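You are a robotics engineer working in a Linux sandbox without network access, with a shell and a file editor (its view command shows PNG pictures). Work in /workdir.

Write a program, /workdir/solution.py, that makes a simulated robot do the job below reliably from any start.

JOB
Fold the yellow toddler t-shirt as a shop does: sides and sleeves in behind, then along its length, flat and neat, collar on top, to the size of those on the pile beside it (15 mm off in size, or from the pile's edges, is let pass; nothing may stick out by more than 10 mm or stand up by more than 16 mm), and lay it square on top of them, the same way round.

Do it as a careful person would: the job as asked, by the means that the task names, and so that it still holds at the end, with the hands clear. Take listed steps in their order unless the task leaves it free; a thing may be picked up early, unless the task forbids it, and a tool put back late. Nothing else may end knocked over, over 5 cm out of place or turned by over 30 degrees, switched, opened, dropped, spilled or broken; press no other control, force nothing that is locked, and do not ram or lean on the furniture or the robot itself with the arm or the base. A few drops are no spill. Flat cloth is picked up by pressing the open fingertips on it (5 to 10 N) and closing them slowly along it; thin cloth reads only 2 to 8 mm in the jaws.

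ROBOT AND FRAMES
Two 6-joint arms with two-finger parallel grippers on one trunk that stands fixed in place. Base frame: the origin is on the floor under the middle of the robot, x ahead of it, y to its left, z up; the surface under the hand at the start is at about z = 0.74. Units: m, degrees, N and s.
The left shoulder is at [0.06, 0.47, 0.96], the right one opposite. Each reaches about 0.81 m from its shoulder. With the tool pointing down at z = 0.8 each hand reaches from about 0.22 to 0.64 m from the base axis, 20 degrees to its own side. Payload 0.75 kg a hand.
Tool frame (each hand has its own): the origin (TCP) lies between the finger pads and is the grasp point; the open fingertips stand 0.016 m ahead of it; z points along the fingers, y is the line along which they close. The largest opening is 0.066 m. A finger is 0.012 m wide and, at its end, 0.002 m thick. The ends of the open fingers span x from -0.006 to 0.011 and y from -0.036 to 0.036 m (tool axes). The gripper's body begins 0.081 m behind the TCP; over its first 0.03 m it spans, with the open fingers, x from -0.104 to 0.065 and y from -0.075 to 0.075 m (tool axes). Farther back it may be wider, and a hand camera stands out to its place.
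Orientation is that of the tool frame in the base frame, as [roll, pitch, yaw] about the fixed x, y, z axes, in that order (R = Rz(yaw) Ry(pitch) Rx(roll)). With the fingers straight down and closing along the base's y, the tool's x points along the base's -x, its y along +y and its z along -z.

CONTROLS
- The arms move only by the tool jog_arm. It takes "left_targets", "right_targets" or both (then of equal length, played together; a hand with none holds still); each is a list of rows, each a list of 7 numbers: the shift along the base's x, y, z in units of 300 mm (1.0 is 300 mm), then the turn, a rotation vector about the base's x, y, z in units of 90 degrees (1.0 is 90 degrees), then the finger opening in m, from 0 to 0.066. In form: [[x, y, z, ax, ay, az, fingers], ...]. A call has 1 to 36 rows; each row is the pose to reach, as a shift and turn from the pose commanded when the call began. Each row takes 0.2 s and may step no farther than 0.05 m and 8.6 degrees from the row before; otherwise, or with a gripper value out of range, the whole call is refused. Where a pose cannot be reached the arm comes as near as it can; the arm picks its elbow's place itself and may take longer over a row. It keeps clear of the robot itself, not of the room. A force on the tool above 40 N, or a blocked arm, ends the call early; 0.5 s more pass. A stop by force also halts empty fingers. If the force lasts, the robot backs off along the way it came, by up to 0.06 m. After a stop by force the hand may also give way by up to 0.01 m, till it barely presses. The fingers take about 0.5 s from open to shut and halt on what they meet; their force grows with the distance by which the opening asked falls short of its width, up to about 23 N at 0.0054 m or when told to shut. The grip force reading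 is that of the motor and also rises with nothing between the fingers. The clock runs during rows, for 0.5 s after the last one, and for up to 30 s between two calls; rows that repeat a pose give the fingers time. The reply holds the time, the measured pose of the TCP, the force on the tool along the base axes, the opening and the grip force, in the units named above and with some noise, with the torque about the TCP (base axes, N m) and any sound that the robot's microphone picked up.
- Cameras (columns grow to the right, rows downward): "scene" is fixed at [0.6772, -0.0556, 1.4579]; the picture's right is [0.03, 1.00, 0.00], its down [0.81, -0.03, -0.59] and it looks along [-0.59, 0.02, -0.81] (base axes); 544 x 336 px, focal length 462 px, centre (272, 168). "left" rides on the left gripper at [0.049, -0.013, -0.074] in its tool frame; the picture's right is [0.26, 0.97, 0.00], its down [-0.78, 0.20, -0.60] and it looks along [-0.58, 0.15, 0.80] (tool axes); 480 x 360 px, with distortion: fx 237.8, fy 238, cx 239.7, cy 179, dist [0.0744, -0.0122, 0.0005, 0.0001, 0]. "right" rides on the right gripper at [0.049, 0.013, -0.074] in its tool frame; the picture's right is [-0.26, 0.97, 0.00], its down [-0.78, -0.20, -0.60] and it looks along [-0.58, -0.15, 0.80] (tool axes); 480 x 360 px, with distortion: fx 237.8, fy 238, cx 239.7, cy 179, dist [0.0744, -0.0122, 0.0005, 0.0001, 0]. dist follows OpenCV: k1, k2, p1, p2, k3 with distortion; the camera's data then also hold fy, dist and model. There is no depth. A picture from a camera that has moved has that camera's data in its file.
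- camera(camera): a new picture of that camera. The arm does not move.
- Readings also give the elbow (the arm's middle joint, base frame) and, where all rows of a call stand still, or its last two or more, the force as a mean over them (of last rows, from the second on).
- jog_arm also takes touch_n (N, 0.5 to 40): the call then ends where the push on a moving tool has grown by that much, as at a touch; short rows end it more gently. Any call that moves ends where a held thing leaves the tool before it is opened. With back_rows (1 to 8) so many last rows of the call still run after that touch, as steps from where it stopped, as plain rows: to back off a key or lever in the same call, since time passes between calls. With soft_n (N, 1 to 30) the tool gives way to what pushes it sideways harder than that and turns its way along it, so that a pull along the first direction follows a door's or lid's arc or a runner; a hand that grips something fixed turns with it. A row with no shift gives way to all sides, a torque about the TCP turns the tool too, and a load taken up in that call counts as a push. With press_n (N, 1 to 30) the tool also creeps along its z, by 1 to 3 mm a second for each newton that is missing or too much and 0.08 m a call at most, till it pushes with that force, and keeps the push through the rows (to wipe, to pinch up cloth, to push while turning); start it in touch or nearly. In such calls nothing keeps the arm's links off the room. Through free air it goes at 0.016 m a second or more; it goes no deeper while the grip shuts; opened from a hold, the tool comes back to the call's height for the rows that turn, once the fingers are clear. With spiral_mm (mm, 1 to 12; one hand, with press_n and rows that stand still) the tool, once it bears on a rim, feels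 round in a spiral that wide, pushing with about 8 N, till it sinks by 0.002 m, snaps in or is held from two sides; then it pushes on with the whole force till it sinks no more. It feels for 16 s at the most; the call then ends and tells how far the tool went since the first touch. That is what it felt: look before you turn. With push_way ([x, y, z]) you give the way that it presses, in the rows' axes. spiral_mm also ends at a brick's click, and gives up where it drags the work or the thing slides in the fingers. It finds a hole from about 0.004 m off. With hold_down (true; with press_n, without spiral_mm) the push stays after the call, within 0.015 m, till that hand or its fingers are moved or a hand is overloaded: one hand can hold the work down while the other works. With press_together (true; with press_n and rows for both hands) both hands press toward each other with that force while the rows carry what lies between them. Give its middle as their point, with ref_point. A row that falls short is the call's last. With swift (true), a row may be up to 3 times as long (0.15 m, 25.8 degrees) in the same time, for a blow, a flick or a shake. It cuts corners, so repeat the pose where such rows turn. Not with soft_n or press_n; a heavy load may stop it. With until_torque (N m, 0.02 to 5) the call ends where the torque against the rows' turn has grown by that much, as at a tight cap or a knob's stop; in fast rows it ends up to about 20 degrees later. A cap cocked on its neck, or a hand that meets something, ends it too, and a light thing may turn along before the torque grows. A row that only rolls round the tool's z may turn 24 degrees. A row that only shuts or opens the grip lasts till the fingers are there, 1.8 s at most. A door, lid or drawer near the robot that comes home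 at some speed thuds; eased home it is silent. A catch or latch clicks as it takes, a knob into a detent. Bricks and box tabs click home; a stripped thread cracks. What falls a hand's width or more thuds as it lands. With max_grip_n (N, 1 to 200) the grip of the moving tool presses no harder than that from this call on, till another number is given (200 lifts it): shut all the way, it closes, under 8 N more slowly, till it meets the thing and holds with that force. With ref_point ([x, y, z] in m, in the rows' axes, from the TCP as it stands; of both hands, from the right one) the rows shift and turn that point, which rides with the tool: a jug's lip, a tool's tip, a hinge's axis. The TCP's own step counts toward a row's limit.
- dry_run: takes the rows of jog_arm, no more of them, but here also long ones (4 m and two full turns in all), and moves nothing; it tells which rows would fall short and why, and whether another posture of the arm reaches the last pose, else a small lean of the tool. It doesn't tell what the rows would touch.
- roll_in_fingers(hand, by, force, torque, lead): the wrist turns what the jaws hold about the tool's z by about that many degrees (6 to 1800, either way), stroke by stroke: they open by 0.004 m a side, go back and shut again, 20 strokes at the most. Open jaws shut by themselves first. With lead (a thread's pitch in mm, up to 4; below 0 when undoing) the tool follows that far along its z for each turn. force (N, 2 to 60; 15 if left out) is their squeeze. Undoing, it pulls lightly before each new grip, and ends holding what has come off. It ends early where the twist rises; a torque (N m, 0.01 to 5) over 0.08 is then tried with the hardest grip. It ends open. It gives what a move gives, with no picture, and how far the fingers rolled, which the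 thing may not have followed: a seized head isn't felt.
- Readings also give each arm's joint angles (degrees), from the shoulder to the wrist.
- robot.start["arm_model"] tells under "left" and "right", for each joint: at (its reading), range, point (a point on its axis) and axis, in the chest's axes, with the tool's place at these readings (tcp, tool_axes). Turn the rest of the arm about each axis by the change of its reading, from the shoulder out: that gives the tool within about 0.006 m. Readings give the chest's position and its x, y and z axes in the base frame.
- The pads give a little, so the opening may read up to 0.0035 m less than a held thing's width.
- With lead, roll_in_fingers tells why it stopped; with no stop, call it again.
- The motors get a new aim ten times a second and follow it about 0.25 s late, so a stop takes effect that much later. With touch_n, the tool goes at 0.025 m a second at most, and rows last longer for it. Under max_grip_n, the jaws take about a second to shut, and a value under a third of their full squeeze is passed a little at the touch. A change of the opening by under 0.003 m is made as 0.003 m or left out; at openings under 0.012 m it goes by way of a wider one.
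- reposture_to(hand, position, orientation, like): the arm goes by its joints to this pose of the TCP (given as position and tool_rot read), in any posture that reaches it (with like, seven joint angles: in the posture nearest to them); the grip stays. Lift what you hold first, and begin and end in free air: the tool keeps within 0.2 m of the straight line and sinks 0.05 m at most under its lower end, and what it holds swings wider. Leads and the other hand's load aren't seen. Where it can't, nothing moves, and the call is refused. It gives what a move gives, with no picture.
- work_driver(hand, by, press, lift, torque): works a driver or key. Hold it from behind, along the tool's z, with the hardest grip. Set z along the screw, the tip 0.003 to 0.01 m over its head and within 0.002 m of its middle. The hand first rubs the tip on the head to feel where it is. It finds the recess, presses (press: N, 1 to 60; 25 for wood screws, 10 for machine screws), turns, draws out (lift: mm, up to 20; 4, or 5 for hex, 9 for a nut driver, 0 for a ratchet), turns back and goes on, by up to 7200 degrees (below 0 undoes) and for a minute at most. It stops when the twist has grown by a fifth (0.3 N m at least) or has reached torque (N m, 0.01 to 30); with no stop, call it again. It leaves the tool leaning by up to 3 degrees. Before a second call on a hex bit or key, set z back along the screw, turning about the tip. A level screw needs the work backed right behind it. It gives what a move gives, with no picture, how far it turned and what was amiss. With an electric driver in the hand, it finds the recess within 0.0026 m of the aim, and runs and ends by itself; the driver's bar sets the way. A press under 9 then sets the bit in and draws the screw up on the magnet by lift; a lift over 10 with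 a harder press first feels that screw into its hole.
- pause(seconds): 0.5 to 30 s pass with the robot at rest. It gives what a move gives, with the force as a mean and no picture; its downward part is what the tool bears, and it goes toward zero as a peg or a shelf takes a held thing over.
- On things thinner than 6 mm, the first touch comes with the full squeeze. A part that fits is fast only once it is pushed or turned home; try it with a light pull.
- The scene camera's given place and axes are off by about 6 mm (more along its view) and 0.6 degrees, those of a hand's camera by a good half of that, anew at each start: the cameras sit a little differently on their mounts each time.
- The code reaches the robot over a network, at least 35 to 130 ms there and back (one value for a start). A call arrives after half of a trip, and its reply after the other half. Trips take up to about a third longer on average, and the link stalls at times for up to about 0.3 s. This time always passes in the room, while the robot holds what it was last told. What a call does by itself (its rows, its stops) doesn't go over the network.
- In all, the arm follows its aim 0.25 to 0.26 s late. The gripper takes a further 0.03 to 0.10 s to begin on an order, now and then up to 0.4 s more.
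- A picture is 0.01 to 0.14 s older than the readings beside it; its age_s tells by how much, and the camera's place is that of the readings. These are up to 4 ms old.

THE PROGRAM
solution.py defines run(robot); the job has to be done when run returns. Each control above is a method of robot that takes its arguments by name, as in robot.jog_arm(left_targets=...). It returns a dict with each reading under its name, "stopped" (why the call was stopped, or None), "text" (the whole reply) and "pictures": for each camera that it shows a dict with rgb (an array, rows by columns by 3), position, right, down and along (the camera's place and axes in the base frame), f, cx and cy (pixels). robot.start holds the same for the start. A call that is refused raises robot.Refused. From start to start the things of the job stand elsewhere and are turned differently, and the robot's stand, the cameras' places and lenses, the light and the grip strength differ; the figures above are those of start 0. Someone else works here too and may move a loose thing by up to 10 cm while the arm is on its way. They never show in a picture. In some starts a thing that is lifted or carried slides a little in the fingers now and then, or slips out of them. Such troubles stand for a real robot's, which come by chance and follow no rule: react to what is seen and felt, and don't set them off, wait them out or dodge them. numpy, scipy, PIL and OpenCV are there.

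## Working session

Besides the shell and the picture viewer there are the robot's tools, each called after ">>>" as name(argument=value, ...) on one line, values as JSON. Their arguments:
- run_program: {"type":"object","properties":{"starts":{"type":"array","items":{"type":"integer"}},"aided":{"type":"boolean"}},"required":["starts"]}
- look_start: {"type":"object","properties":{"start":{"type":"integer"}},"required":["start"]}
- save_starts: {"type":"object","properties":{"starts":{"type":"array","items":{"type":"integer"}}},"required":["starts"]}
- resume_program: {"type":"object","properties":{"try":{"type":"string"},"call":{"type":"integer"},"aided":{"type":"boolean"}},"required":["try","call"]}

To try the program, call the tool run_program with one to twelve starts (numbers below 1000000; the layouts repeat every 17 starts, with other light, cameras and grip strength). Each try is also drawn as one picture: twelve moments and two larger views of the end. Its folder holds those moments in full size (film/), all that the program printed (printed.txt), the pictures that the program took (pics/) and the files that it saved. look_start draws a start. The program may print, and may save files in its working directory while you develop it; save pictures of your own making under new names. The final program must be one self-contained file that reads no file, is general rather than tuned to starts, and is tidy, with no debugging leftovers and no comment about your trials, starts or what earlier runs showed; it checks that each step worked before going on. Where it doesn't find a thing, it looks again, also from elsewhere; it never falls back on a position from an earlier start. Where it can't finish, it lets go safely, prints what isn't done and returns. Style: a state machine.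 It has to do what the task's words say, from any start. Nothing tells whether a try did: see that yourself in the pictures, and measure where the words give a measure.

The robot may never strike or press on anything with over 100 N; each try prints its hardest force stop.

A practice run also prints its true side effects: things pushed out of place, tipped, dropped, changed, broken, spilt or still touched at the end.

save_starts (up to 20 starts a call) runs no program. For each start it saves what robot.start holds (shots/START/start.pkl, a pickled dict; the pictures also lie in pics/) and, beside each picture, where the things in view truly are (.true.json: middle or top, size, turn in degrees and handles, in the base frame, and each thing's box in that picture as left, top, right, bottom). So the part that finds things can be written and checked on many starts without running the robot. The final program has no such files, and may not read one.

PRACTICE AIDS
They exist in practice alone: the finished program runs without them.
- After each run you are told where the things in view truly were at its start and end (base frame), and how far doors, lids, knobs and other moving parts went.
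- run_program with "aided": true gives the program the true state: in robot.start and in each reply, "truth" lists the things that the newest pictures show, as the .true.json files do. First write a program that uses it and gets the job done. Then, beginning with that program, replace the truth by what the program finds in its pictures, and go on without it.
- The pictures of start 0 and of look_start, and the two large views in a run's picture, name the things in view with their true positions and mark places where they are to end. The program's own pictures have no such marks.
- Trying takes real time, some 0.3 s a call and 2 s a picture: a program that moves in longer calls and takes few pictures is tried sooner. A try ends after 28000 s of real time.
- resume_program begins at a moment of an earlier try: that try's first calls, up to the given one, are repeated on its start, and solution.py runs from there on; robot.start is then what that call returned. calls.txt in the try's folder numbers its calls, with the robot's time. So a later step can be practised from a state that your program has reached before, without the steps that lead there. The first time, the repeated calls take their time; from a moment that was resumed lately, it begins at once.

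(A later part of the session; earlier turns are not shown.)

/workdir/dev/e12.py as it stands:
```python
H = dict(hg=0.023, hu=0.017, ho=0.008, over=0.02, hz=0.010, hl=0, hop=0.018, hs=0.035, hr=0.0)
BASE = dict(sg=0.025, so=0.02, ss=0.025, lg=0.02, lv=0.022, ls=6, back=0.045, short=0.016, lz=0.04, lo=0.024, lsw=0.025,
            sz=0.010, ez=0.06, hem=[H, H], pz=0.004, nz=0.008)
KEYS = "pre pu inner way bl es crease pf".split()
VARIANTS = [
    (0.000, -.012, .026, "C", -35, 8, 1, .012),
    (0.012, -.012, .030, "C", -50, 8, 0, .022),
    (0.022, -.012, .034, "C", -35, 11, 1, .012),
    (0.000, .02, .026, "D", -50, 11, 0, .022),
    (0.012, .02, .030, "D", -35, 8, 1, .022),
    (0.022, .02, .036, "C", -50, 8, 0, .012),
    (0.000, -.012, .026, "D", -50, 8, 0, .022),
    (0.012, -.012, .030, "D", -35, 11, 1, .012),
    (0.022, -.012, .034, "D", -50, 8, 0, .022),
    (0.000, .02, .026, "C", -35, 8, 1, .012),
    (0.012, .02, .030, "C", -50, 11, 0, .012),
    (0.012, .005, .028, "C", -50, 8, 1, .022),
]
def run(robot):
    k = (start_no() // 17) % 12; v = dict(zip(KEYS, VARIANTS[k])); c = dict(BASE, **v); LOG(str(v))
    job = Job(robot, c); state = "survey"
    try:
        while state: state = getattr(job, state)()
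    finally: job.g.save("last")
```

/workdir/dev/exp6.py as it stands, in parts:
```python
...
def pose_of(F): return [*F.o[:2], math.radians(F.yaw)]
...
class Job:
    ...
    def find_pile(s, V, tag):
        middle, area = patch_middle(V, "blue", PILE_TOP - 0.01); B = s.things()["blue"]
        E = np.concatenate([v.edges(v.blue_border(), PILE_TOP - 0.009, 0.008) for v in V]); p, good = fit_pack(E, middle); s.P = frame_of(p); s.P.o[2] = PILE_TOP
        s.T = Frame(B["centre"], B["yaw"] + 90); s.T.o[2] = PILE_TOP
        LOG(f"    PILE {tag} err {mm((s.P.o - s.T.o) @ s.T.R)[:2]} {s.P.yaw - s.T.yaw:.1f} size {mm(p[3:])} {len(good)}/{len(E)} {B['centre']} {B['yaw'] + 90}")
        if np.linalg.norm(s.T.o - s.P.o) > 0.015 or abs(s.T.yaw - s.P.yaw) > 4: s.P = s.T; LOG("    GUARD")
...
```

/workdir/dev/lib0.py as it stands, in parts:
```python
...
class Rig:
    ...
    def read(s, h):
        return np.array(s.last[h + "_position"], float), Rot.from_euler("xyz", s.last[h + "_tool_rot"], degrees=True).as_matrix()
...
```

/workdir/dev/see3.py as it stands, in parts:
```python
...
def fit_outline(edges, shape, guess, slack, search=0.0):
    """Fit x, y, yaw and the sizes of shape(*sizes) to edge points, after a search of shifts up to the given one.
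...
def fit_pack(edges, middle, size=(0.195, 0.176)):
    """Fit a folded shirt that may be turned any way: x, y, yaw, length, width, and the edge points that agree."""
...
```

```bash
cd /workdir/dev; python3 - <<'E'
s=open('exp6.py').read()
s=s.replace("""for v in V]); p, good = fit_pack(E, middle); s.P""","""for v in V])
        p, good = fit_pack(E, middle) if tag == "far" else fit_outline(E, pack_outline, [*pose_of(s.P), 0.191, 0.172], [0.05, 0.05, 0.1, 0.004, 0.004], 0.024); s.P""")
open('exp6.py','w').write(s)
E
(cat lib2.py see3.py; echo; cat exp6.py e12.py) > ../solution.py; for n in 1315 1388; do python3 mock.py $n; grep "PILE\|IK miss" /tmp/mock/start$n/log.txt; done; python3 -c "print([1224+17*k+l for k,l in enumerate([2,4,5,10,16,6,12,3,14,8,11,15])])"
```

```text
unreachable right [ 0.572 -0.06   1.049] [  55.   52.   55. -109.   74.  175.]
unreachable right [ 0.577 -0.054  1.031] [  54.   57.   52. -113.   76.  175.]
unreachable right [ 0.582 -0.048  1.009] [  54.   63.   45. -115.   77.  175.]
done, sim time 228.0
    PILE far err [-1, 4] 90.2 size [192, 206] 169/189 [0.516, -0.366, 0.77] -17.0
    PILE near err [-1, 2] 0.6 size [210, 186] 377/511 [0.516, -0.366, 0.77] -17.0
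    PILE near err [0, 2] 0.6 size [211, 186] 361/507 [0.516, -0.366, 0.77] -17.0
   IK miss right 0.0376 [ 55.  70.  37. -83.  68. 133.]
   IK miss right 0.1288 [  55.   70.   39. -102.   73.  170.]
   IK miss right 0.1288 [  55.   70.   39. -102.   73.  170.]
   IK miss right 0.3984 [  53.   70.    2. -114.   69.  160.]
   IK miss right 0.3806 [  54.   70.    2. -101.   63.  133.]
   IK miss right 0.3945 [ 54.  70.   2. -73.  69.  71.]
   IK miss right 0.6122 [ 54.  70.   2. -70. 105.  -8.]
   IK miss right 0.5755 [ 55.  70.   2. -71. 102.  -2.]
   IK miss right 0.5320 [ 55.  70.   2. -71. 100.   5.]
   IK miss right 0.4778 [ 55.  70.   2. -71.  97.  17.]
   IK miss right 0.4257 [ 55.  70.   2. -70.  95.  28.]
   IK miss right 0.3749 [ 55.  70.   2. -70.  92.  40.]
   IK miss right 0.3835 [ 55.  70.   2. -70.  92.  39.]
   IK miss right 0.3960 [ 55.  70.   2. -70.  93.  38.]
   IK miss right 0.4084 [ 55.  70.   2. -71.  94.  36.]
   IK miss right 0.4191 [ 55.  70.   2. -71.  94.  34.]
   IK miss right 0.4192 [ 55.  70.   2. -71.  94.  34.]
   IK miss right 0.4192 [ 55.  70.   2. -71.  94.  34.]
   IK miss right 0.2632 [ 54.  70.  13. -61.  78.  91.]
   IK miss right 0.2632 [ 54.  70.  13. -61.  78.  91.]
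   IK miss right 0.1482 [ 53.  70.   5. -60.  80.  87.]
   IK miss right 0.2650 [ 53.  70.   2. -60.  82.  84.]
   IK miss right 0.2601 [ 53.  70.   2. -59.  84.  82.]
   IK miss right 0.2555 [ 53.  70.   2. -59.  85.  79.]
   IK miss right 0.2514 [ 53.  70.   2. -59.  87.  76.]
   IK miss right 0.2480 [ 53.  70.   2. -59.  89.  73.]
   IK miss right 0.2454 [ 53.  70.   2. -59.  90.  70.]
   IK miss right 0.2438 [ 53.  70.   2. -59.  92.  67.]
   IK miss right 0.2438 [ 53.  70.   2. -59.  92.  67.]
   IK miss right 0.2438 [ 53.  70.   2. -59.  92.  67.]
   IK miss right 0.4425 [ 55.  70.   2. -73.  95.  26.]
   IK miss right 0.4404 [ 55.  70.   2. -71.  97.  26.]
   IK miss right 0.4172 [ 55.  70.   2. -71.  94.  34.]
   IK miss right 0.4079 [ 55.  70.   2. -71.  94.  36.]
   IK miss right 0.3997 [ 55.  70.   2. -70.  93.  37.]
   IK miss right 0.3913 [ 55.  70.   2. -70.  93.  38.]
   IK miss right 0.5392 [ 55.  65.  19. -88. 111. -66.]
   IK miss right 0.4009 [  54.   70.    2. -108.   70. -175.]
   IK miss right 0.3801 [  55.   70.    2. -102.   69. -175.]
   IK miss right 0.3645 [  55.   70.    2.  -96.   70. -175.]
   IK miss right 0.3535 [  55.   70.    2.  -92.   72. -175.]
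   IK miss right 0.3468 [  55.   70.    2.  -89.   73. -175.]
   IK miss right 0.3438 [  55.   70.    2.  -85.   75. -175.]
   IK miss right 0.3442 [  55.   70.    2.  -83.   77. -175.]
   IK miss right 0.3663 [  56.   70.    2.  -83.   77. -175.]
   IK miss right 0.3663 [  56.   70.    2.  -83.   77. -175.]
   IK miss right 0.4096 [  54.   70.    2. -118.   76. -175.]
   IK miss right 0.3945 [  54.   70.    2. -111.   71. -175.]
   IK miss right 0.3814 [  54.   70.    2. -104.   69. -175.]
   IK miss right 0.3725 [  55.   70.    2.  -99.   70. -175.]
   IK miss right 0.3674 [  55.   70.    2.  -94.   71. -175.]
   IK miss right 0.3657 [  55.   70.    2.  -90.   73. -175.]
   IK miss right 0.3667 [  55.   70.    2.  -87.   74. -175.]
   IK miss right 0.3700 [  56.   70.    2.  -85.   76. -175.]
   IK miss right 0.3754 [  56.   70.    2.  -83.   78. -175.]
   IK miss right 0.3841 [  56.   70.    2.  -83.   78. -175.]
   IK miss right 0.3930 [  56.   70.    2.  -83.   78. -175.]
   IK miss right 0.4021 [  56.   70.    2.  -83.   79. -175.]
   IK miss right 0.4101 [  56.   70.    2.  -83.   79. -175.]
   IK miss right 0.4101 [  56.   70.    2.  -83.   79. -175.]
   IK miss right 0.4101 [  56.   70.    2.  -83.   79. -175.]
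   IK miss right 0.4743 [  52.   67.   16.  -50.   82. -175.]
   IK miss right 0.4745 [  52.   68.   16.  -51.   83. -175.]
   IK miss right 0.4741 [  52.   68.   14.  -51.   84. -175.]
   IK miss right 0.4065 [  52.   70.    2.  -50.   84. -175.]
   IK miss right 0.4077 [  52.   70.    2.  -50.   85. -175.]
   IK miss right 0.4022 [  52.   70.   16.  -51.   80. -175.]
   IK miss right 0.4589 [  52.   70.   14.  -51.   80. -175.]
   IK miss right 0.4431 [  52.   66.   25.  -52.   77. -175.]
   IK miss right 0.4244 [  52.   70.    8.  -52.   81. -175.]
   IK miss right 0.4249 [  52.   70.   10.  -52.   80. -175.]
   IK miss right 0.4521 [  52.   70.   11.  -52.   81. -175.]
   IK miss right 0.4017 [  52.   70.   12.  -52.   80. -175.]
   IK miss right 0.2398 [  55.   70.   47. -105.   75. -175.]
   IK miss right 0.2546 [  55.   70.   46. -105.   74. -175.]
   IK miss right 0.2689 [  55.   70.   45. -105.   74. -175.]
   IK miss right 0.2628 [  55.   70.   45. -105.   74. -175.]
   IK miss right 0.2573 [  55.   70.   45. -105.   74. -175.]
   IK miss right 0.2499 [  55.   70.   45. -104.   73. -175.]
   IK miss right 0.4260 [  54.   70.    2. -116.   74. -175.]
   IK miss right 0.4010 [  54.   70.    2. -108.   70. -175.]
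   IK miss right 0.3801 [  55.   70.    2. -102.   69. -175.]
   IK miss right 0.3645 [  55.   70.    2.  -96.   70. -175.]
   IK miss right 0.3535 [  55.   70.    2.  -92.   72. -175.]
   IK miss right 0.3468 [  55.   70.    2.  -89.   73. -175.]
   IK miss right 0.3438 [  55.   70.    2.  -85.   75. -175.]
   IK miss right 0.3442 [  55.   70.    2.  -83.   77. -175.]
   IK miss right 0.3663 [  56.   70.    2.  -83.   77. -175.]
   IK miss right 0.3663 [  56.   70.    2.  -83.   77. -175.]
   IK miss right 0.4096 [  54.   70.    2. -118.   76. -175.]
   IK miss right 0.3945 [  54.   70.    2. -111.   71. -175.]
   IK miss right 0.3814 [  54.   70.    2. -104.   69. -175.]
   IK miss right 0.3725 [  55.   70.    2.  -99.   70. -175.]
   IK miss right 0.3674 [  55.   70.    2.  -94.   71. -175.]
   IK miss right 0.3657 [  55.   70.    2.  -90.   73. -175.]
   IK miss right 0.3667 [  55.   70.    2.  -87.   74. -175.]
   IK miss right 0.3700 [  56.   70.    2.  -85.   76. -175.]
   IK miss right 0.3754 [  56.   70.    2.  -83.   78. -175.]
   IK miss right 0.3841 [  56.   70.    2.  -83.   78. -175.]
   IK miss right 0.3930 [  56.   70.    2.  -83.   78. -175.]
   IK miss right 0.4021 [  56.   70.    2.  -83.   79. -175.]
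   IK miss right 0.4101 [  56.   70.    2.  -83.   79. -175.]
   IK miss right 0.4101 [  56.   70.    2.  -83.   79. -175.]
   IK miss right 0.4101 [  56.   70.    2.  -83.   79. -175.]
   IK miss right 0.4743 [  52.   67.   16.  -50.   82. -175.]
   IK miss right 0.4745 [  52.   68.   16.  -51.   83. -175.]
   IK miss right 0.4741 [  52.   68.   14.  -51.   84. -175.]
   IK miss right 0.4032 [  52.   70.    3.  -50.   83. -175.]
   IK miss right 0.4052 [  52.   70.   16.  -51.   80. -175.]
   IK miss right 0.4164 [  52.   70.    2.  -51.   84. -175.]
   IK miss right 0.3985 [  52.   70.    7.  -51.   83. -175.]
   IK miss right 0.4219 [  52.   70.    4.  -51.   83. -175.]
   IK miss right 0.3998 [  52.   70.   14.  -52.   80. -175.]
   IK miss right 0.4344 [  52.   70.   18.  -53.   78. -175.]
   IK miss right 0.4498 [  52.   70.   12.  -52.   80. -175.]
   IK miss right 0.4277 [  52.   70.   12.  -52.   80. -175.]
   IK miss right 0.2398 [  55.   70.   47. -105.   75. -175.]
   IK miss right 0.2546 [  55.   70.   46. -105.   74. -175.]
   IK miss right 0.2689 [  55.   70.   45. -105.   74. -175.]
   IK miss right 0.2628 [  55.   70.   45. -105.   74. -175.]
   IK miss right 0.2573 [  55.   70.   45. -105.   74. -175.]
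   IK miss right 0.2499 [  55.   70.   45. -104.   73. -175.]
   IK miss right 0.4320 [  54.   70.    2. -115.   73. -175.]
   IK miss right 0.4121 [  54.   70.    2. -107.   69. -175.]
   IK miss right 0.3970 [  54.   70.    2. -100.   69. -175.]
   IK miss right 0.3874 [  55.   70.    2.  -95.   71. -175.]
   IK miss right 0.3822 [  55.   70.    2.  -91.   73. -175.]
   IK miss right 0.3805 [  55.   70.    2.  -89.   75. -175.]
   IK miss right 0.3818 [  55.   70.    2.  -86.   78. -175.]
   IK miss right 0.4271 [  55.   70.    2.  -79.   87. -175.]
   IK miss right 0.4384 [  55.   70.    2.  -78.   89. -175.]
   IK miss right 0.4572 [  55.   70.    2.  -77.   92. -175.]
   IK miss right 0.4695 [  54.   70.    2.  -76.   94. -175.]
   IK miss right 0.4727 [  54.   70.    2.  -76.   95. -175.]
   IK miss right 0.4915 [  48.   70.    2.  -78.   95. -175.]
   IK miss right 0.4915 [  48.   70.    2.  -78.   95. -175.]
   IK miss right 0.4915 [  48.   70.    2.  -78.   95. -175.]
   IK miss right 0.4915 [  48.   70.    2.  -78.   95. -175.]
   IK miss right 0.4705 [  54.   70.    2.  -77.   95. -175.]
   IK miss right 0.4685 [  53.   70.    2.  -78.   94. -175.]
   IK miss right 0.4665 [  53.   70.    2.  -79.   94. -175.]
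   IK miss right 0.4646 [  52.   70.    2.  -80.   94. -175.]
   IK miss right 0.4662 [  51.   70.    2.  -80.   94. -175.]
   IK miss right 0.4681 [  51.   70.    2.  -81.   93. -175.]
   IK miss right 0.4702 [  50.   70.    2.  -82.   93. -175.]
   IK miss right 0.4726 [  49.   70.    2.  -82.   93. -175.]
   IK miss right 0.4751 [  48.   70.    2.  -82.   92. -175.]
   IK miss right 0.4779 [  47.   70.    2.  -83.   92. -175.]
   IK miss right 0.4809 [  46.   70.    2.  -83.   92. -175.]
   IK miss right 0.4841 [  45.   70.    2.  -83.   91. -175.]
   IK miss right 0.4862 [  44.   70.    2.  -83.   91. -175.]
   IK miss right 0.4886 [  43.   70.    2.  -83.   91. -175.]
   IK miss right 0.4911 [  42.   70.    2.  -83.   91. -175.]
   IK miss right 0.4939 [  41.   70.    2.  -84.   90. -175.]
   IK miss right 0.4990 [  40.   70.    2.  -84.   90. -175.]
   IK miss right 0.5042 [  39.   70.    2.  -84.   90. -175.]
   IK miss right 0.5095 [  38.   70.    2.  -84.   90. -175.]
   IK miss right 0.5148 [  37.   70.    2.  -84.   90. -175.]
   IK miss right 0.5230 [  36.   70.    2.  -84.   90. -175.]
   IK miss right 0.5314 [  35.   70.    2.  -83.   90. -175.]
   IK miss right 0.5401 [  34.   70.    2.  -83.   90. -175.]
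   IK miss right 0.5469 [  33.   70.    2.  -83.   90. -175.]
   IK miss right 0.5540 [  33.   70.    2.  -83.   90. -175.]
   IK miss right 0.5613 [  32.   70.    2.  -83.   90. -175.]
   IK miss right 0.5612 [  32.   70.    2.  -83.   90. -175.]
   IK miss right 0.5663 [  31.   70.    2.  -83.   90. -175.]
   IK miss right 0.5713 [  31.   70.    2.  -83.   90. -175.]
   IK miss right 0.5712 [  30.   70.    2.  -83.   90. -175.]
   IK miss right 0.5716 [  30.   70.    2.  -83.   90. -175.]
   IK miss right 0.5721 [  29.   70.    2.  -83.   90. -175.]
   IK miss right 0.5748 [  29.   70.    2.  -83.   90. -175.]
   IK miss right 0.5776 [  28.   70.    2.  -83.   90. -175.]
   IK miss right 0.5804 [  26.   70.    2.  -83.   90. -175.]
   IK miss right 0.5714 [  25.   70.    2.  -83.   91. -175.]
   IK miss right 0.5632 [  25.   70.    2.  -83.   91. -175.]
   IK miss right 0.5557 [  25.   70.    2.  -83.   91. -175.]
   IK miss right 0.5407 [  24.   70.    2.  -83.   92. -175.]
   IK miss right 0.5265 [  24.   70.    2.  -83.   92. -175.]
   IK miss right 0.5129 [  24.   70.    2.  -83.   92. -175.]
   IK miss right 0.5001 [  24.   70.    2.  -83.   92. -175.]
   IK miss right 0.4880 [  24.   70.    2.  -83.   92. -175.]
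   IK miss right 0.4765 [  25.   70.    2.  -83.   91. -175.]
   IK miss right 0.4656 [  25.   70.    2.  -82.   91. -175.]
   IK miss right 0.4553 [  25.   70.    2.  -81.   90. -175.]
   IK miss right 0.4455 [  25.   70.    2.  -80.   90. -175.]
   IK miss right 0.4364 [  25.   70.    2.  -78.   90. -175.]
   IK miss right 0.4279 [  25.   70.    2.  -76.   90. -175.]
   IK miss right 0.4206 [  25.   70.    2.  -75.   90. -175.]
   IK miss right 0.4148 [  25.   70.    2.  -74.   90. -175.]
   IK miss right 0.4115 [  25.   70.    2.  -73.   90. -175.]
   IK miss right 0.4044 [  28.   70.    2.  -73.   91. -175.]
   IK miss right 0.3965 [  32.   70.    2.  -73.   93. -175.]
   IK miss right 0.3869 [  32.   70.    2.  -74.   94. -175.]
   IK miss right 0.3819 [  30.   70.    2.  -75.   96. -175.]
   IK miss right 0.3779 [  32.   70.    2.  -77.   97. -175.]
   IK miss right 0.3735 [  35.   70.    2.  -78.   99. -175.]
   IK miss right 0.3807 [  37.   70.    2.  -80.  101. -175.]
   IK miss right 0.3914 [  40.   70.    2.  -81.  102. -175.]
   IK miss right 0.4053 [  42.   70.    2.  -82.  102. -175.]
   IK miss right 0.4221 [  45.   70.    2.  -84.  103. -175.]
   IK miss right 0.4244 [  46.   70.    2.  -85.  104. -175.]
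   IK miss right 0.4307 [  46.   70.    2.  -86.  104. -175.]
   IK miss right 0.4580 [  46.   70.    2.  -86.  104. -175.]
   IK miss right 0.4590 [  46.   70.    2.  -86.  105. -175.]
   IK miss right 0.4334 [  46.   70.    2.  -87.  105. -175.]
   IK miss right 0.4448 [  45.   70.    2.  -87.  105. -175.]
   IK miss right 0.4697 [  44.   70.    2.  -86.  105. -175.]
   IK miss right 0.4699 [  44.   70.    2.  -86.  105. -175.]
   IK miss right 0.4453 [  44.   70.    2.  -86.  104. -175.]
   IK miss right 0.4529 [  43.   70.    2.  -86.  104. -175.]
   IK miss right 0.4610 [  41.   70.    2.  -86.  104. -175.]
   IK miss right 0.4849 [  41.   70.    2.  -86.  104. -175.]
   IK miss right 0.4849 [  40.   70.    2.  -86.  104. -175.]
   IK miss right 0.4611 [  40.   70.    2.  -86.  103. -175.]
   IK miss right 0.4757 [  38.   70.    2.  -86.  103. -175.]
   IK miss right 0.4984 [  37.   70.    2.  -86.  103. -175.]
   IK miss right 0.4980 [  37.   70.    2.  -85.  103. -175.]
   IK miss right 0.4747 [  36.   70.    2.  -85.  103. -175.]
   IK miss right 0.4640 [  34.   70.    2.  -85.  103. -175.]
   IK miss right 0.4558 [  30.   70.    2.  -85.  103. -175.]
   IK miss right 0.4808 [  29.   70.    2.  -85.  103. -175.]
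   IK miss right 0.4813 [  28.   70.    2.  -85.  103. -175.]
   IK miss right 0.4574 [  28.   70.    2.  -85.  103. -175.]
   IK miss right 0.4514 [  29.   70.    2.  -86.  103. -175.]
   IK miss right 0.4450 [  31.   70.    2.  -86.  104. -175.]
   IK miss right 0.4688 [  32.   70.    2.  -86.  105. -175.]
   IK miss right 0.4680 [  32.   70.    2.  -86.  105. -175.]
   IK miss right 0.4423 [  33.   70.    2.  -86.  105. -175.]
   IK miss right 0.4363 [  34.   70.    2.  -86.  106. -175.]
   IK miss right 0.4298 [  36.   70.    2.  -85.  108. -175.]
   IK miss right 0.4518 [  37.   70.    2.  -85.  108. -175.]
   IK miss right 0.4495 [  37.   70.    2.  -84.  109. -175.]
   IK miss right 0.4229 [  37.   70.    2.  -84.  109. -175.]
   IK miss right 0.4142 [  35.   70.    2.  -84.  109. -175.]
   IK miss right 0.4107 [  33.   70.    2.  -83.  108. -175.]
   IK miss right 0.4113 [  31.   70.    2.  -83.  108. -175.]
   IK miss right 0.4156 [  29.   70.    2.  -83.  108. -175.]
   IK miss right 0.4232 [  26.   70.    2.  -83.  108. -175.]
   IK miss right 0.4191 [  28.   70.    2.  -84.  108. -175.]
   IK miss right 0.4132 [  31.   70.    2.  -84.  108. -175.]
   IK miss right 0.4074 [  31.   70.    2.  -84.  107. -175.]
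   IK miss right 0.4048 [  29.   70.    2.  -84.  107. -175.]
   IK miss right 0.3988 [  31.   70.    2.  -84.  107. -175.]
   IK miss right 0.3904 [  34.   70.    2.  -84.  107. -175.]
   IK miss right 0.3925 [  35.   70.    2.  -84.  107. -175.]
   IK miss right 0.3993 [  36.   70.    2.  -84.  107. -175.]
   IK miss right 0.4098 [  36.   70.    2.  -84.  107. -175.]
   IK miss right 0.4234 [  36.   70.    2.  -84.  107. -175.]
   IK miss right 0.4238 [  36.   70.    2.  -84.  107. -175.]
   IK miss right 0.4320 [  36.   70.    2.  -84.  107. -175.]
   IK miss right 0.4405 [  36.   70.    2.  -84.  107. -175.]
   IK miss right 0.4495 [  36.   70.    2.  -84.  107. -175.]
   IK miss right 0.4497 [  36.   70.    2.  -84.  107. -175.]
   IK miss right 0.4499 [  36.   70.    2.  -84.  107. -175.]
   IK miss right 0.4573 [  37.   70.    2.  -84.  107. -175.]
   IK miss right 0.4644 [  38.   70.    2.  -83.  107. -175.]
   IK miss right 0.4715 [  39.   70.    2.  -83.  107. -175.]
   IK miss right 0.4690 [  39.   70.    2.  -82.  107. -175.]
   IK miss right 0.4673 [  39.   70.    2.  -82.  107. -175.]
   IK miss right 0.4663 [  39.   70.    2.  -82.  106. -175.]
   IK miss right 0.4658 [  39.   70.    2.  -82.  106. -175.]
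   IK miss right 0.4659 [  39.   70.    2.  -82.  106. -175.]
   IK miss right 0.4554 [  39.   70.    2.  -82.  105. -175.]
   IK miss right 0.4458 [  39.   70.    2.  -82.  105. -175.]
   IK miss right 0.4346 [  40.   70.    2.  -82.  105. -175.]
   IK miss right 0.4271 [  42.   70.    2.  -83.  105. -175.]
   IK miss right 0.4239 [  44.   70.    2.  -84.  105. -175.]
   IK miss right 0.4263 [  44.   70.    2.  -84.  105. -175.]
   IK miss right 0.4319 [  44.   70.    2.  -85.  105. -175.]
   IK miss right 0.4468 [  44.   70.    2.  -85.  104. -175.]
   IK miss right 0.4623 [  44.   70.    2.  -86.  104. -175.]
   IK miss right 0.4635 [  44.   70.    2.  -86.  104. -175.]
   IK miss right 0.4502 [  44.   70.    2.  -86.  105. -175.]
   IK miss right 0.4373 [  44.   70.    2.  -86.  105. -175.]
   IK miss right 0.4502 [  42.   70.    2.  -86.  105. -175.]
   IK miss right 0.4630 [  41.   70.    2.  -86.  104. -175.]
   IK miss right 0.4767 [  41.   70.    2.  -86.  104. -175.]
   IK miss right 0.4770 [  41.   70.    2.  -86.  104. -175.]
   IK miss right 0.4637 [  41.   70.    2.  -86.  104. -175.]
   IK miss right 0.4514 [  41.   70.    2.  -86.  104. -175.]
   IK miss right 0.4660 [  39.   70.    2.  -86.  104. -175.]
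   IK miss right 0.4780 [  38.   70.    2.  -86.  103. -175.]
   IK miss right 0.4910 [  37.   70.    2.  -86.  103. -175.]
   IK miss right 0.4911 [  37.   70.    2.  -86.  103. -175.]
   IK miss right 0.4781 [  37.   70.    2.  -86.  103. -175.]
   IK miss right 0.4661 [  37.   70.    2.  -86.  103. -175.]
   IK miss right 0.4752 [  35.   70.    2.  -86.  103. -175.]
   IK miss right 0.4871 [  35.   70.    2.  -85.  102. -175.]
   IK miss right 0.5000 [  34.   70.    2.  -85.  102. -175.]
   IK miss right 0.5001 [  34.   70.    2.  -85.  102. -175.]
   IK miss right 0.4873 [  34.   70.    2.  -85.  102. -175.]
   IK miss right 0.4755 [  34.   70.    2.  -85.  102. -175.]
   IK miss right 0.4600 [  33.   70.    2.  -85.  102. -175.]
   IK miss right 0.4470 [  31.   70.    2.  -85.  102. -175.]
   IK miss right 0.4370 [  29.   70.    2.  -85.  102. -175.]
   IK miss right 0.4303 [  26.   70.    2.  -85.  102. -175.]
   IK miss right 0.4255 [  28.   70.    2.  -85.  102. -175.]
   IK miss right 0.4189 [  31.   70.    2.  -85.  102. -175.]
   IK miss right 0.4112 [  31.   70.    2.  -85.  102. -175.]
   IK miss right 0.4068 [  29.   70.    2.  -84.  102. -175.]
   IK miss right 0.4003 [  31.   70.    2.  -84.  103. -175.]
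   IK miss right 0.3918 [  34.   70.    2.  -84.  104. -175.]
done, sim time 231.2
    PILE far err [2, -3] -0.1 size [210, 186] 149/201 [0.48, -0.498, 0.77] -28.0
    PILE near err [0, -2] 0.3 size [211, 186] 372/511 [0.48, -0.498, 0.77] -28.0
    PILE near err [0, -2] 0.2 size [210, 186] 367/507 [0.48, -0.498, 0.77] -28.0
[1226, 1245, 1263, 1285, 1308, 1315, 1338, 1346, 1374, 1385, 1405, 1426]
```

```bash
cd /workdir/dev; grep -v "^    [lr] tip\|TRUTH" /tmp/mock/start1315/log.txt | grep -m1 -B14 -A3 "IK miss" | cut -c1-150; grep -B1 -A1 "^\[.* slid\]" /tmp/mock/start1315/log.txt | grep "r tip" | cut -c1-200 | head -8
```

```text
[102 slide hover] t=130.6 
[103 slide press] t=132.0 
[104 slide] t=133.6 
[105 slide steer] t=134.6 
[106 up] t=136.2 
[107 slid] t=139.2 
[109 slid] t=140.2 
[111 slid] t=141.4 
[113 slid] t=142.4 
    PILE near err [0, 2] 0.6 size [211, 186] 361/507 [0.516, -0.366, 0.77] -17.0
    FIND slid [-42, 52] -10.5 size [187, 172] at [ 0.544 -0.121] 140/184
    RESULT slid top 8 c [-148, 100, 2] box [[-374, 214, 3], [-324, -82, 2], [-9, -110, 3], [-85, 344, 3]] neck [31, 130, 2] own [[-324, -82, 2], [-374
    RESULT slidT top 8 c [-173, 177, 2] box [[-376, 328, 3], [-378, 27, 2], [-72, -54, 3], [-69, 406, 3]] neck [9, 175, 2] own [[-378, 27, 2], [-376, 
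== saved slid at call 114
   IK miss right 0.0376 [ 55.  70.  37. -83.  68. 133.]
   IK miss right 0.1288 [  55.   70.   39. -102.   73.  170.]
   IK miss right 0.1288 [  55.   70.   39. -102.   73.  170.]
[115 edge hover] t=146.2 
    r tip=[0.5768, -0.1875, 0.8231] err=[5.4, -2.7, 13.1] rerr=[0.9, -0.7, -0.5] F=[-0.4, 0.3, 0.0] o=0.066 g=0.0 q=[28, 58, 37, 0, 84, 46]
    r tip=[0.6043, -0.1759, 0.9844] err=[3.1, -2.9, 14.4] rerr=[3.0, -1.1, -0.0] F=[-0.4, 0.3, 0.0] o=0.066 g=0.0 q=[24, 43, 38, 12, 79, 131]
    r tip=[0.5783, -0.2541, 0.9781] err=[0.5, -4.6, 8.1] rerr=[2.3, -0.5, 0.3] F=[-0.4, 0.3, 0.0] o=0.066 g=0.0 q=[18, 38, 47, 12, 87, 125]
    r tip=[0.5484, -0.3484, 0.9776] err=[-0.1, -3.3, 7.6] rerr=[2.5, -0.5, 0.3] F=[-0.4, 0.3, 0.0] o=0.066 g=0.0 q=[8, 25, 69, 13, 80, 113]
    r tip=[0.5246, -0.4246, 0.9772] err=[-0.5, -3.0, 7.2] rerr=[2.5, -0.5, 0.3] F=[-0.4, 0.3, 0.0] o=0.066 g=0.0 q=[-1, 19, 79, 14, 79, 104]
    r tip=[0.5764, -0.1839, 0.8255] err=[7.1, -1.5, 15.5] rerr=[0.6, -1.5, -0.5] F=[-0.4, 0.3, 0.0] o=0.066 g=0.0 q=[29, 58, 37, 0, 83, 46]
    r tip=[0.6017, -0.1729, 0.981] err=[2.8, -2.6, 11.0] rerr=[2.4, -1.1, -0.6] F=[-0.4, 0.3, 0.0] o=0.066 g=0.0 q=[25, 43, 39, 11, 78, 131]
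    r tip=[0.5785, -0.2504, 0.9804] err=[2.2, -3.4, 10.4] rerr=[2.0, -1.2, -0.3] F=[-0.4, 0.3, 0.0] o=0.066 g=0.0 q=[19, 38, 47, 11, 87, 126]
```

>>> run_program(starts=[1226,1245,1263,1285,1308,1315,1338,1346,1374,1385,1405,1426], aided=true)

```text
start 1226: the program ran to its end; ended at 212 s after 151 calls; force stops 0; side effects: none; picture: runs/016_start1226/film.png
truly, at the start (base frame, m): yellow toddler t-shirt middle [0.39, -0.081, 0.742], its own corners (two of the hem, then the upper outer ends) [[0.179, -0.224, 0.742], [0.191, 0.077, 0.742], [0.5, 0.145, 0.743], [0.482, -0.315, 0.743]], the middle of its top edge [0.57, -0.088, 0.742], 100% lying open; folded blue t-shirt middle [0.399, -0.503, 0.77], turned -109.0 degrees; folded green t-shirt middle [0.399, -0.512, 0.75], turned -112.0 degrees
truly, at the end (base frame, m): yellow toddler t-shirt middle [0.385, -0.507, 0.791], its own corners (two of the hem, then the upper outer ends) [[0.497, -0.515, 0.794], [0.439, -0.586, 0.785], [0.421, -0.489, 0.793], [0.403, -0.538, 0.786]], the middle of its top edge [0.474, -0.539, 0.794], 30% lying open; folded blue t-shirt middle [0.405, -0.498, 0.77], turned -109.0 degrees; folded green t-shirt middle [0.403, -0.508, 0.75], turned -112.0 degrees

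start 1245: the program ran to its end; ended at 188 s after 142 calls; force stops 0; side effects: none; picture: runs/016_start1245/film.png
truly, at the start (base frame, m): yellow toddler t-shirt middle [0.423, -0.011, 0.742], its own corners (two of the hem, then the upper outer ends) [[0.243, -0.191, 0.742], [0.198, 0.107, 0.742], [0.488, 0.231, 0.743], [0.557, -0.224, 0.743]], the middle of its top edge [0.601, 0.016, 0.742], 100% lying open; folded blue t-shirt middle [0.375, -0.401, 0.77], turned -79.0 degrees; folded green t-shirt middle [0.382, -0.403, 0.75], turned -82.0 degrees
truly, at the end (base frame, m): yellow toddler t-shirt middle [0.364, -0.414, 0.789], its own corners (two of the hem, then the upper outer ends) [[0.452, -0.34, 0.79], [0.46, -0.45, 0.791], [0.386, -0.392, 0.789], [0.396, -0.419, 0.785]], the middle of its top edge [0.457, -0.395, 0.788], 30% lying open; folded blue t-shirt middle [0.378, -0.396, 0.77], turned -80.0 degrees; folded green t-shirt middle [0.383, -0.4, 0.75], turned -82.0 degrees

start 1263: the program ran to its end; ended at 219 s after 157 calls; force stops 0; side effects: none; picture: runs/016_start1263/film.png
truly, at the start (base frame, m): yellow toddler t-shirt middle [0.424, -0.089, 0.742], its own corners (two of the hem, then the upper outer ends) [[0.198, -0.207, 0.742], [0.244, 0.091, 0.742], [0.558, 0.124, 0.743], [0.489, -0.332, 0.743]], the middle of its top edge [0.602, -0.116, 0.742], 100% lying open; folded blue t-shirt middle [0.434, -0.456, 0.77], turned -96.0 degrees; folded green t-shirt middle [0.438, -0.463, 0.75], turned -98.0 degrees
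truly, at the end (base frame, m): yellow toddler t-shirt middle [0.443, -0.275, 0.751], its own corners (two of the hem, then the upper outer ends) [[0.531, -0.318, 0.747], [0.534, -0.263, 0.744], [0.467, -0.289, 0.751], [0.466, -0.245, 0.762]], the middle of its top edge [0.542, -0.278, 0.742], 30% lying open; folded blue t-shirt middle [0.433, -0.456, 0.77], turned -96.0 degrees; folded green t-shirt middle [0.438, -0.464, 0.75], turned -98.0 degrees

start 1285: the program ran to its end; ended at 205 s after 153 calls; force stops 0; side effects: none; picture: runs/016_start1285/film.png
truly, at the start (base frame, m): yellow toddler t-shirt middle [0.464, -0.062, 0.742], its own corners (two of the hem, then the upper outer ends) [[0.266, -0.222, 0.742], [0.252, 0.079, 0.742], [0.554, 0.173, 0.743], [0.576, -0.287, 0.743]], the middle of its top edge [0.644, -0.053, 0.742], 100% lying open; folded blue t-shirt middle [0.456, -0.434, 0.77], turned -112.0 degrees; folded green t-shirt middle [0.455, -0.443, 0.75], turned -114.0 degrees
truly, at the end (base frame, m): yellow toddler t-shirt middle [0.507, -0.27, 0.751], its own corners (two of the hem, then the upper outer ends) [[0.58, -0.339, 0.746], [0.593, -0.284, 0.744], [0.521, -0.3, 0.749], [0.539, -0.25, 0.758]], the middle of its top edge [0.6, -0.309, 0.742], 29% lying open; folded blue t-shirt middle [0.456, -0.434, 0.77], turned -112.0 degrees; folded green t-shirt middle [0.455, -0.443, 0.75], turned -114.0 degrees

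start 1308: the program ran to its end; ended at 223 s after 152 calls; force stops 0; side effects: none; picture: runs/016_start1308/film.png
truly, at the start (base frame, m): yellow toddler t-shirt middle [0.472, -0.039, 0.742], its own corners (two of the hem, then the upper outer ends) [[0.272, -0.196, 0.742], [0.262, 0.104, 0.743], [0.565, 0.195, 0.743], [0.581, -0.265, 0.743]], the middle of its top edge [0.652, -0.033, 0.742], 100% lying open; folded blue t-shirt middle [0.413, -0.443, 0.77], turned -100.0 degrees; folded green t-shirt middle [0.416, -0.451, 0.75], turned -103.0 degrees
truly, at the end (base frame, m): yellow toddler t-shirt middle [0.412, -0.443, 0.79], its own corners (two of the hem, then the upper outer ends) [[0.527, -0.39, 0.791], [0.489, -0.502, 0.79], [0.448, -0.445, 0.79], [0.442, -0.462, 0.785]], the middle of its top edge [0.502, -0.469, 0.788], 31% lying open; folded blue t-shirt middle [0.423, -0.436, 0.77], turned -103.0 degrees; folded green t-shirt middle [0.419, -0.448, 0.75], turned -104.0 degrees

start 1315: the program ran to its end; ended at 196 s after 142 calls; force stops 0; side effects: none; picture: runs/016_start1315/film.png
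truly, at the start (base frame, m): yellow toddler t-shirt middle [0.458, 0.035, 0.742], its own corners (two of the hem, then the upper outer ends) [[0.218, -0.048, 0.742], [0.308, 0.239, 0.743], [0.624, 0.224, 0.743], [0.487, -0.215, 0.743]], the middle of its top edge [0.631, -0.019, 0.742], 100% lying open; folded blue t-shirt middle [0.516, -0.366, 0.77], turned -107.0 degrees; folded green t-shirt middle [0.516, -0.375, 0.75], turned -110.0 degrees
truly, at the end (base frame, m): yellow toddler t-shirt middle [0.522, -0.316, 0.786], its own corners (two of the hem, then the upper outer ends) [[0.63, -0.245, 0.753], [0.597, -0.342, 0.782], [0.535, -0.375, 0.782], [0.538, -0.315, 0.782]], the middle of its top edge [0.602, -0.369, 0.782], 32% lying open; folded blue t-shirt middle [0.516, -0.366, 0.77], turned -107.0 degrees; folded green t-shirt middle [0.516, -0.375, 0.75], turned -110.0 degrees

start 1338: the program ran to its end; ended at 192 s after 143 calls; force stops 0; side effects: none; picture: runs/016_start1338/film.png
truly, at the start (base frame, m): yellow toddler t-shirt middle [0.461, 0.031, 0.742], its own corners (two of the hem, then the upper outer ends) [[0.254, -0.117, 0.742], [0.258, 0.184, 0.742], [0.565, 0.26, 0.743], [0.559, -0.201, 0.743]], the middle of its top edge [0.641, 0.029, 0.742], 100% lying open; folded blue t-shirt middle [0.379, -0.396, 0.77], turned -117.0 degrees; folded green t-shirt middle [0.376, -0.405, 0.75], turned -120.0 degrees
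truly, at the end (base frame, m): yellow toddler t-shirt middle [0.366, -0.384, 0.791], its own corners (two of the hem, then the upper outer ends) [[0.488, -0.365, 0.791], [0.407, -0.453, 0.782], [0.4, -0.377, 0.79], [0.397, -0.412, 0.788]], the middle of its top edge [0.447, -0.423, 0.785], 30% lying open; folded blue t-shirt middle [0.383, -0.393, 0.77], turned -117.0 degrees; folded green t-shirt middle [0.377, -0.404, 0.75], turned -120.0 degrees

start 1346: the program ran to its end; ended at 218 s after 157 calls; force stops 0; side effects: none; picture: runs/016_start1346/film.png
truly, at the start (base frame, m): yellow toddler t-shirt middle [0.436, 0.039, 0.742], its own corners (two of the hem, then the upper outer ends) [[0.209, -0.076, 0.742], [0.258, 0.221, 0.742], [0.573, 0.25, 0.743], [0.498, -0.204, 0.743]], the middle of its top edge [0.613, 0.01, 0.742], 100% lying open; folded blue t-shirt middle [0.5, -0.384, 0.77], turned -70.0 degrees; folded green t-shirt middle [0.508, -0.385, 0.75], turned -73.0 degrees
truly, at the end (base frame, m): yellow toddler t-shirt middle [0.432, -0.216, 0.751], its own corners (two of the hem, then the upper outer ends) [[0.524, -0.214, 0.746], [0.505, -0.167, 0.743], [0.463, -0.223, 0.751], [0.443, -0.177, 0.758]], the middle of its top edge [0.525, -0.177, 0.742], 30% lying open; folded blue t-shirt middle [0.5, -0.384, 0.77], turned -70.0 degrees; folded green t-shirt middle [0.508, -0.385, 0.75], turned -73.0 degrees

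start 1374: the program ran to its end; ended at 184 s after 143 calls; force stops 1, the hardest at 42 N; side effects: none; picture: runs/016_start1374/film.png
truly, at the start (base frame, m): yellow toddler t-shirt middle [0.496, 0.034, 0.742], its own corners (two of the hem, then the upper outer ends) [[0.255, -0.047, 0.742], [0.348, 0.24, 0.742], [0.664, 0.222, 0.743], [0.522, -0.217, 0.743]], the middle of its top edge [0.668, -0.022, 0.742], 100% lying open; folded blue t-shirt middle [0.518, -0.357, 0.77], turned -91.0 degrees; folded green t-shirt middle [0.524, -0.364, 0.75], turned -93.0 degrees
truly, at the end (base frame, m): yellow toddler t-shirt middle [0.502, -0.355, 0.79], its own corners (two of the hem, then the upper outer ends) [[0.609, -0.264, 0.785], [0.598, -0.437, 0.785], [0.509, -0.35, 0.79], [0.529, -0.373, 0.786]], the middle of its top edge [0.591, -0.352, 0.787], 33% lying open; folded blue t-shirt middle [0.518, -0.358, 0.77], turned -91.0 degrees; folded green t-shirt middle [0.524, -0.364, 0.75], turned -93.0 degrees

start 1385: the program ran to its end; ended at 241 s after 168 calls; force stops 0; side effects: none; picture: runs/016_start1385/film.png
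truly, at the start (base frame, m): yellow toddler t-shirt middle [0.421, 0.048, 0.742], its own corners (two of the hem, then the upper outer ends) [[0.266, -0.153, 0.742], [0.182, 0.136, 0.743], [0.453, 0.298, 0.743], [0.582, -0.145, 0.743]], the middle of its top edge [0.594, 0.099, 0.742], 100% lying open; folded blue t-shirt middle [0.298, -0.39, 0.77], turned -118.0 degrees; folded green t-shirt middle [0.295, -0.398, 0.75], turned -121.0 degrees
truly, at the end (base frame, m): yellow toddler t-shirt middle [0.315, -0.352, 0.793], its own corners (two of the hem, then the upper outer ends) [[0.427, -0.325, 0.807], [0.416, -0.347, 0.781], [0.324, -0.412, 0.782], [0.347, -0.339, 0.782]], the middle of its top edge [0.366, -0.435, 0.782], 31% lying open; folded blue t-shirt middle [0.314, -0.367, 0.77], turned -117.0 degrees; folded green t-shirt middle [0.311, -0.376, 0.75], turned -120.0 degrees

start 1405: the program ran to its end; ended at 194 s after 149 calls; force stops 0; side effects: none; picture: runs/016_start1405/film.png
truly, at the start (base frame, m): yellow toddler t-shirt middle [0.486, -0.068, 0.742], its own corners (two of the hem, then the upper outer ends) [[0.288, -0.227, 0.742], [0.274, 0.074, 0.743], [0.577, 0.167, 0.743], [0.597, -0.293, 0.743]], the middle of its top edge [0.666, -0.06, 0.742], 100% lying open; folded blue t-shirt middle [0.48, -0.498, 0.77], turned -118.0 degrees
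truly, at the end (base frame, m): yellow toddler t-shirt middle [0.468, -0.503, 0.79], its own corners (two of the hem, then the upper outer ends) [[0.583, -0.501, 0.788], [0.506, -0.616, 0.776], [0.501, -0.492, 0.793], [0.479, -0.529, 0.785]], the middle of its top edge [0.553, -0.541, 0.786], 31% lying open; folded blue t-shirt middle [0.481, -0.498, 0.77], turned -118.0 degrees; folded green t-shirt middle [0.478, -0.506, 0.75], turned -120.0 degrees

start 1426: the program ran to its end; ended at 206 s after 146 calls; force stops 0; side effects: none; picture: runs/016_start1426/film.png
truly, at the start (base frame, m): yellow toddler t-shirt middle [0.412, -0.064, 0.742], its own corners (two of the hem, then the upper outer ends) [[0.208, -0.216, 0.742], [0.206, 0.086, 0.742], [0.512, 0.167, 0.743], [0.513, -0.29, 0.742]], the middle of its top edge [0.592, -0.063, 0.742], 100% lying open; folded blue t-shirt middle [0.518, -0.367, 0.772], turned -71.0 degrees; folded green t-shirt middle [0.525, -0.366, 0.751], turned -74.0 degrees
truly, at the end (base frame, m): yellow toddler t-shirt middle [0.509, -0.374, 0.79], its own corners (two of the hem, then the upper outer ends) [[0.582, -0.297, 0.79], [0.61, -0.388, 0.789], [0.539, -0.35, 0.792], [0.545, -0.359, 0.785]], the middle of its top edge [0.596, -0.335, 0.789], 32% lying open; folded blue t-shirt middle [0.518, -0.366, 0.77], turned -71.0 degrees; folded green t-shirt middle [0.525, -0.366, 0.75], turned -74.0 degrees
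```

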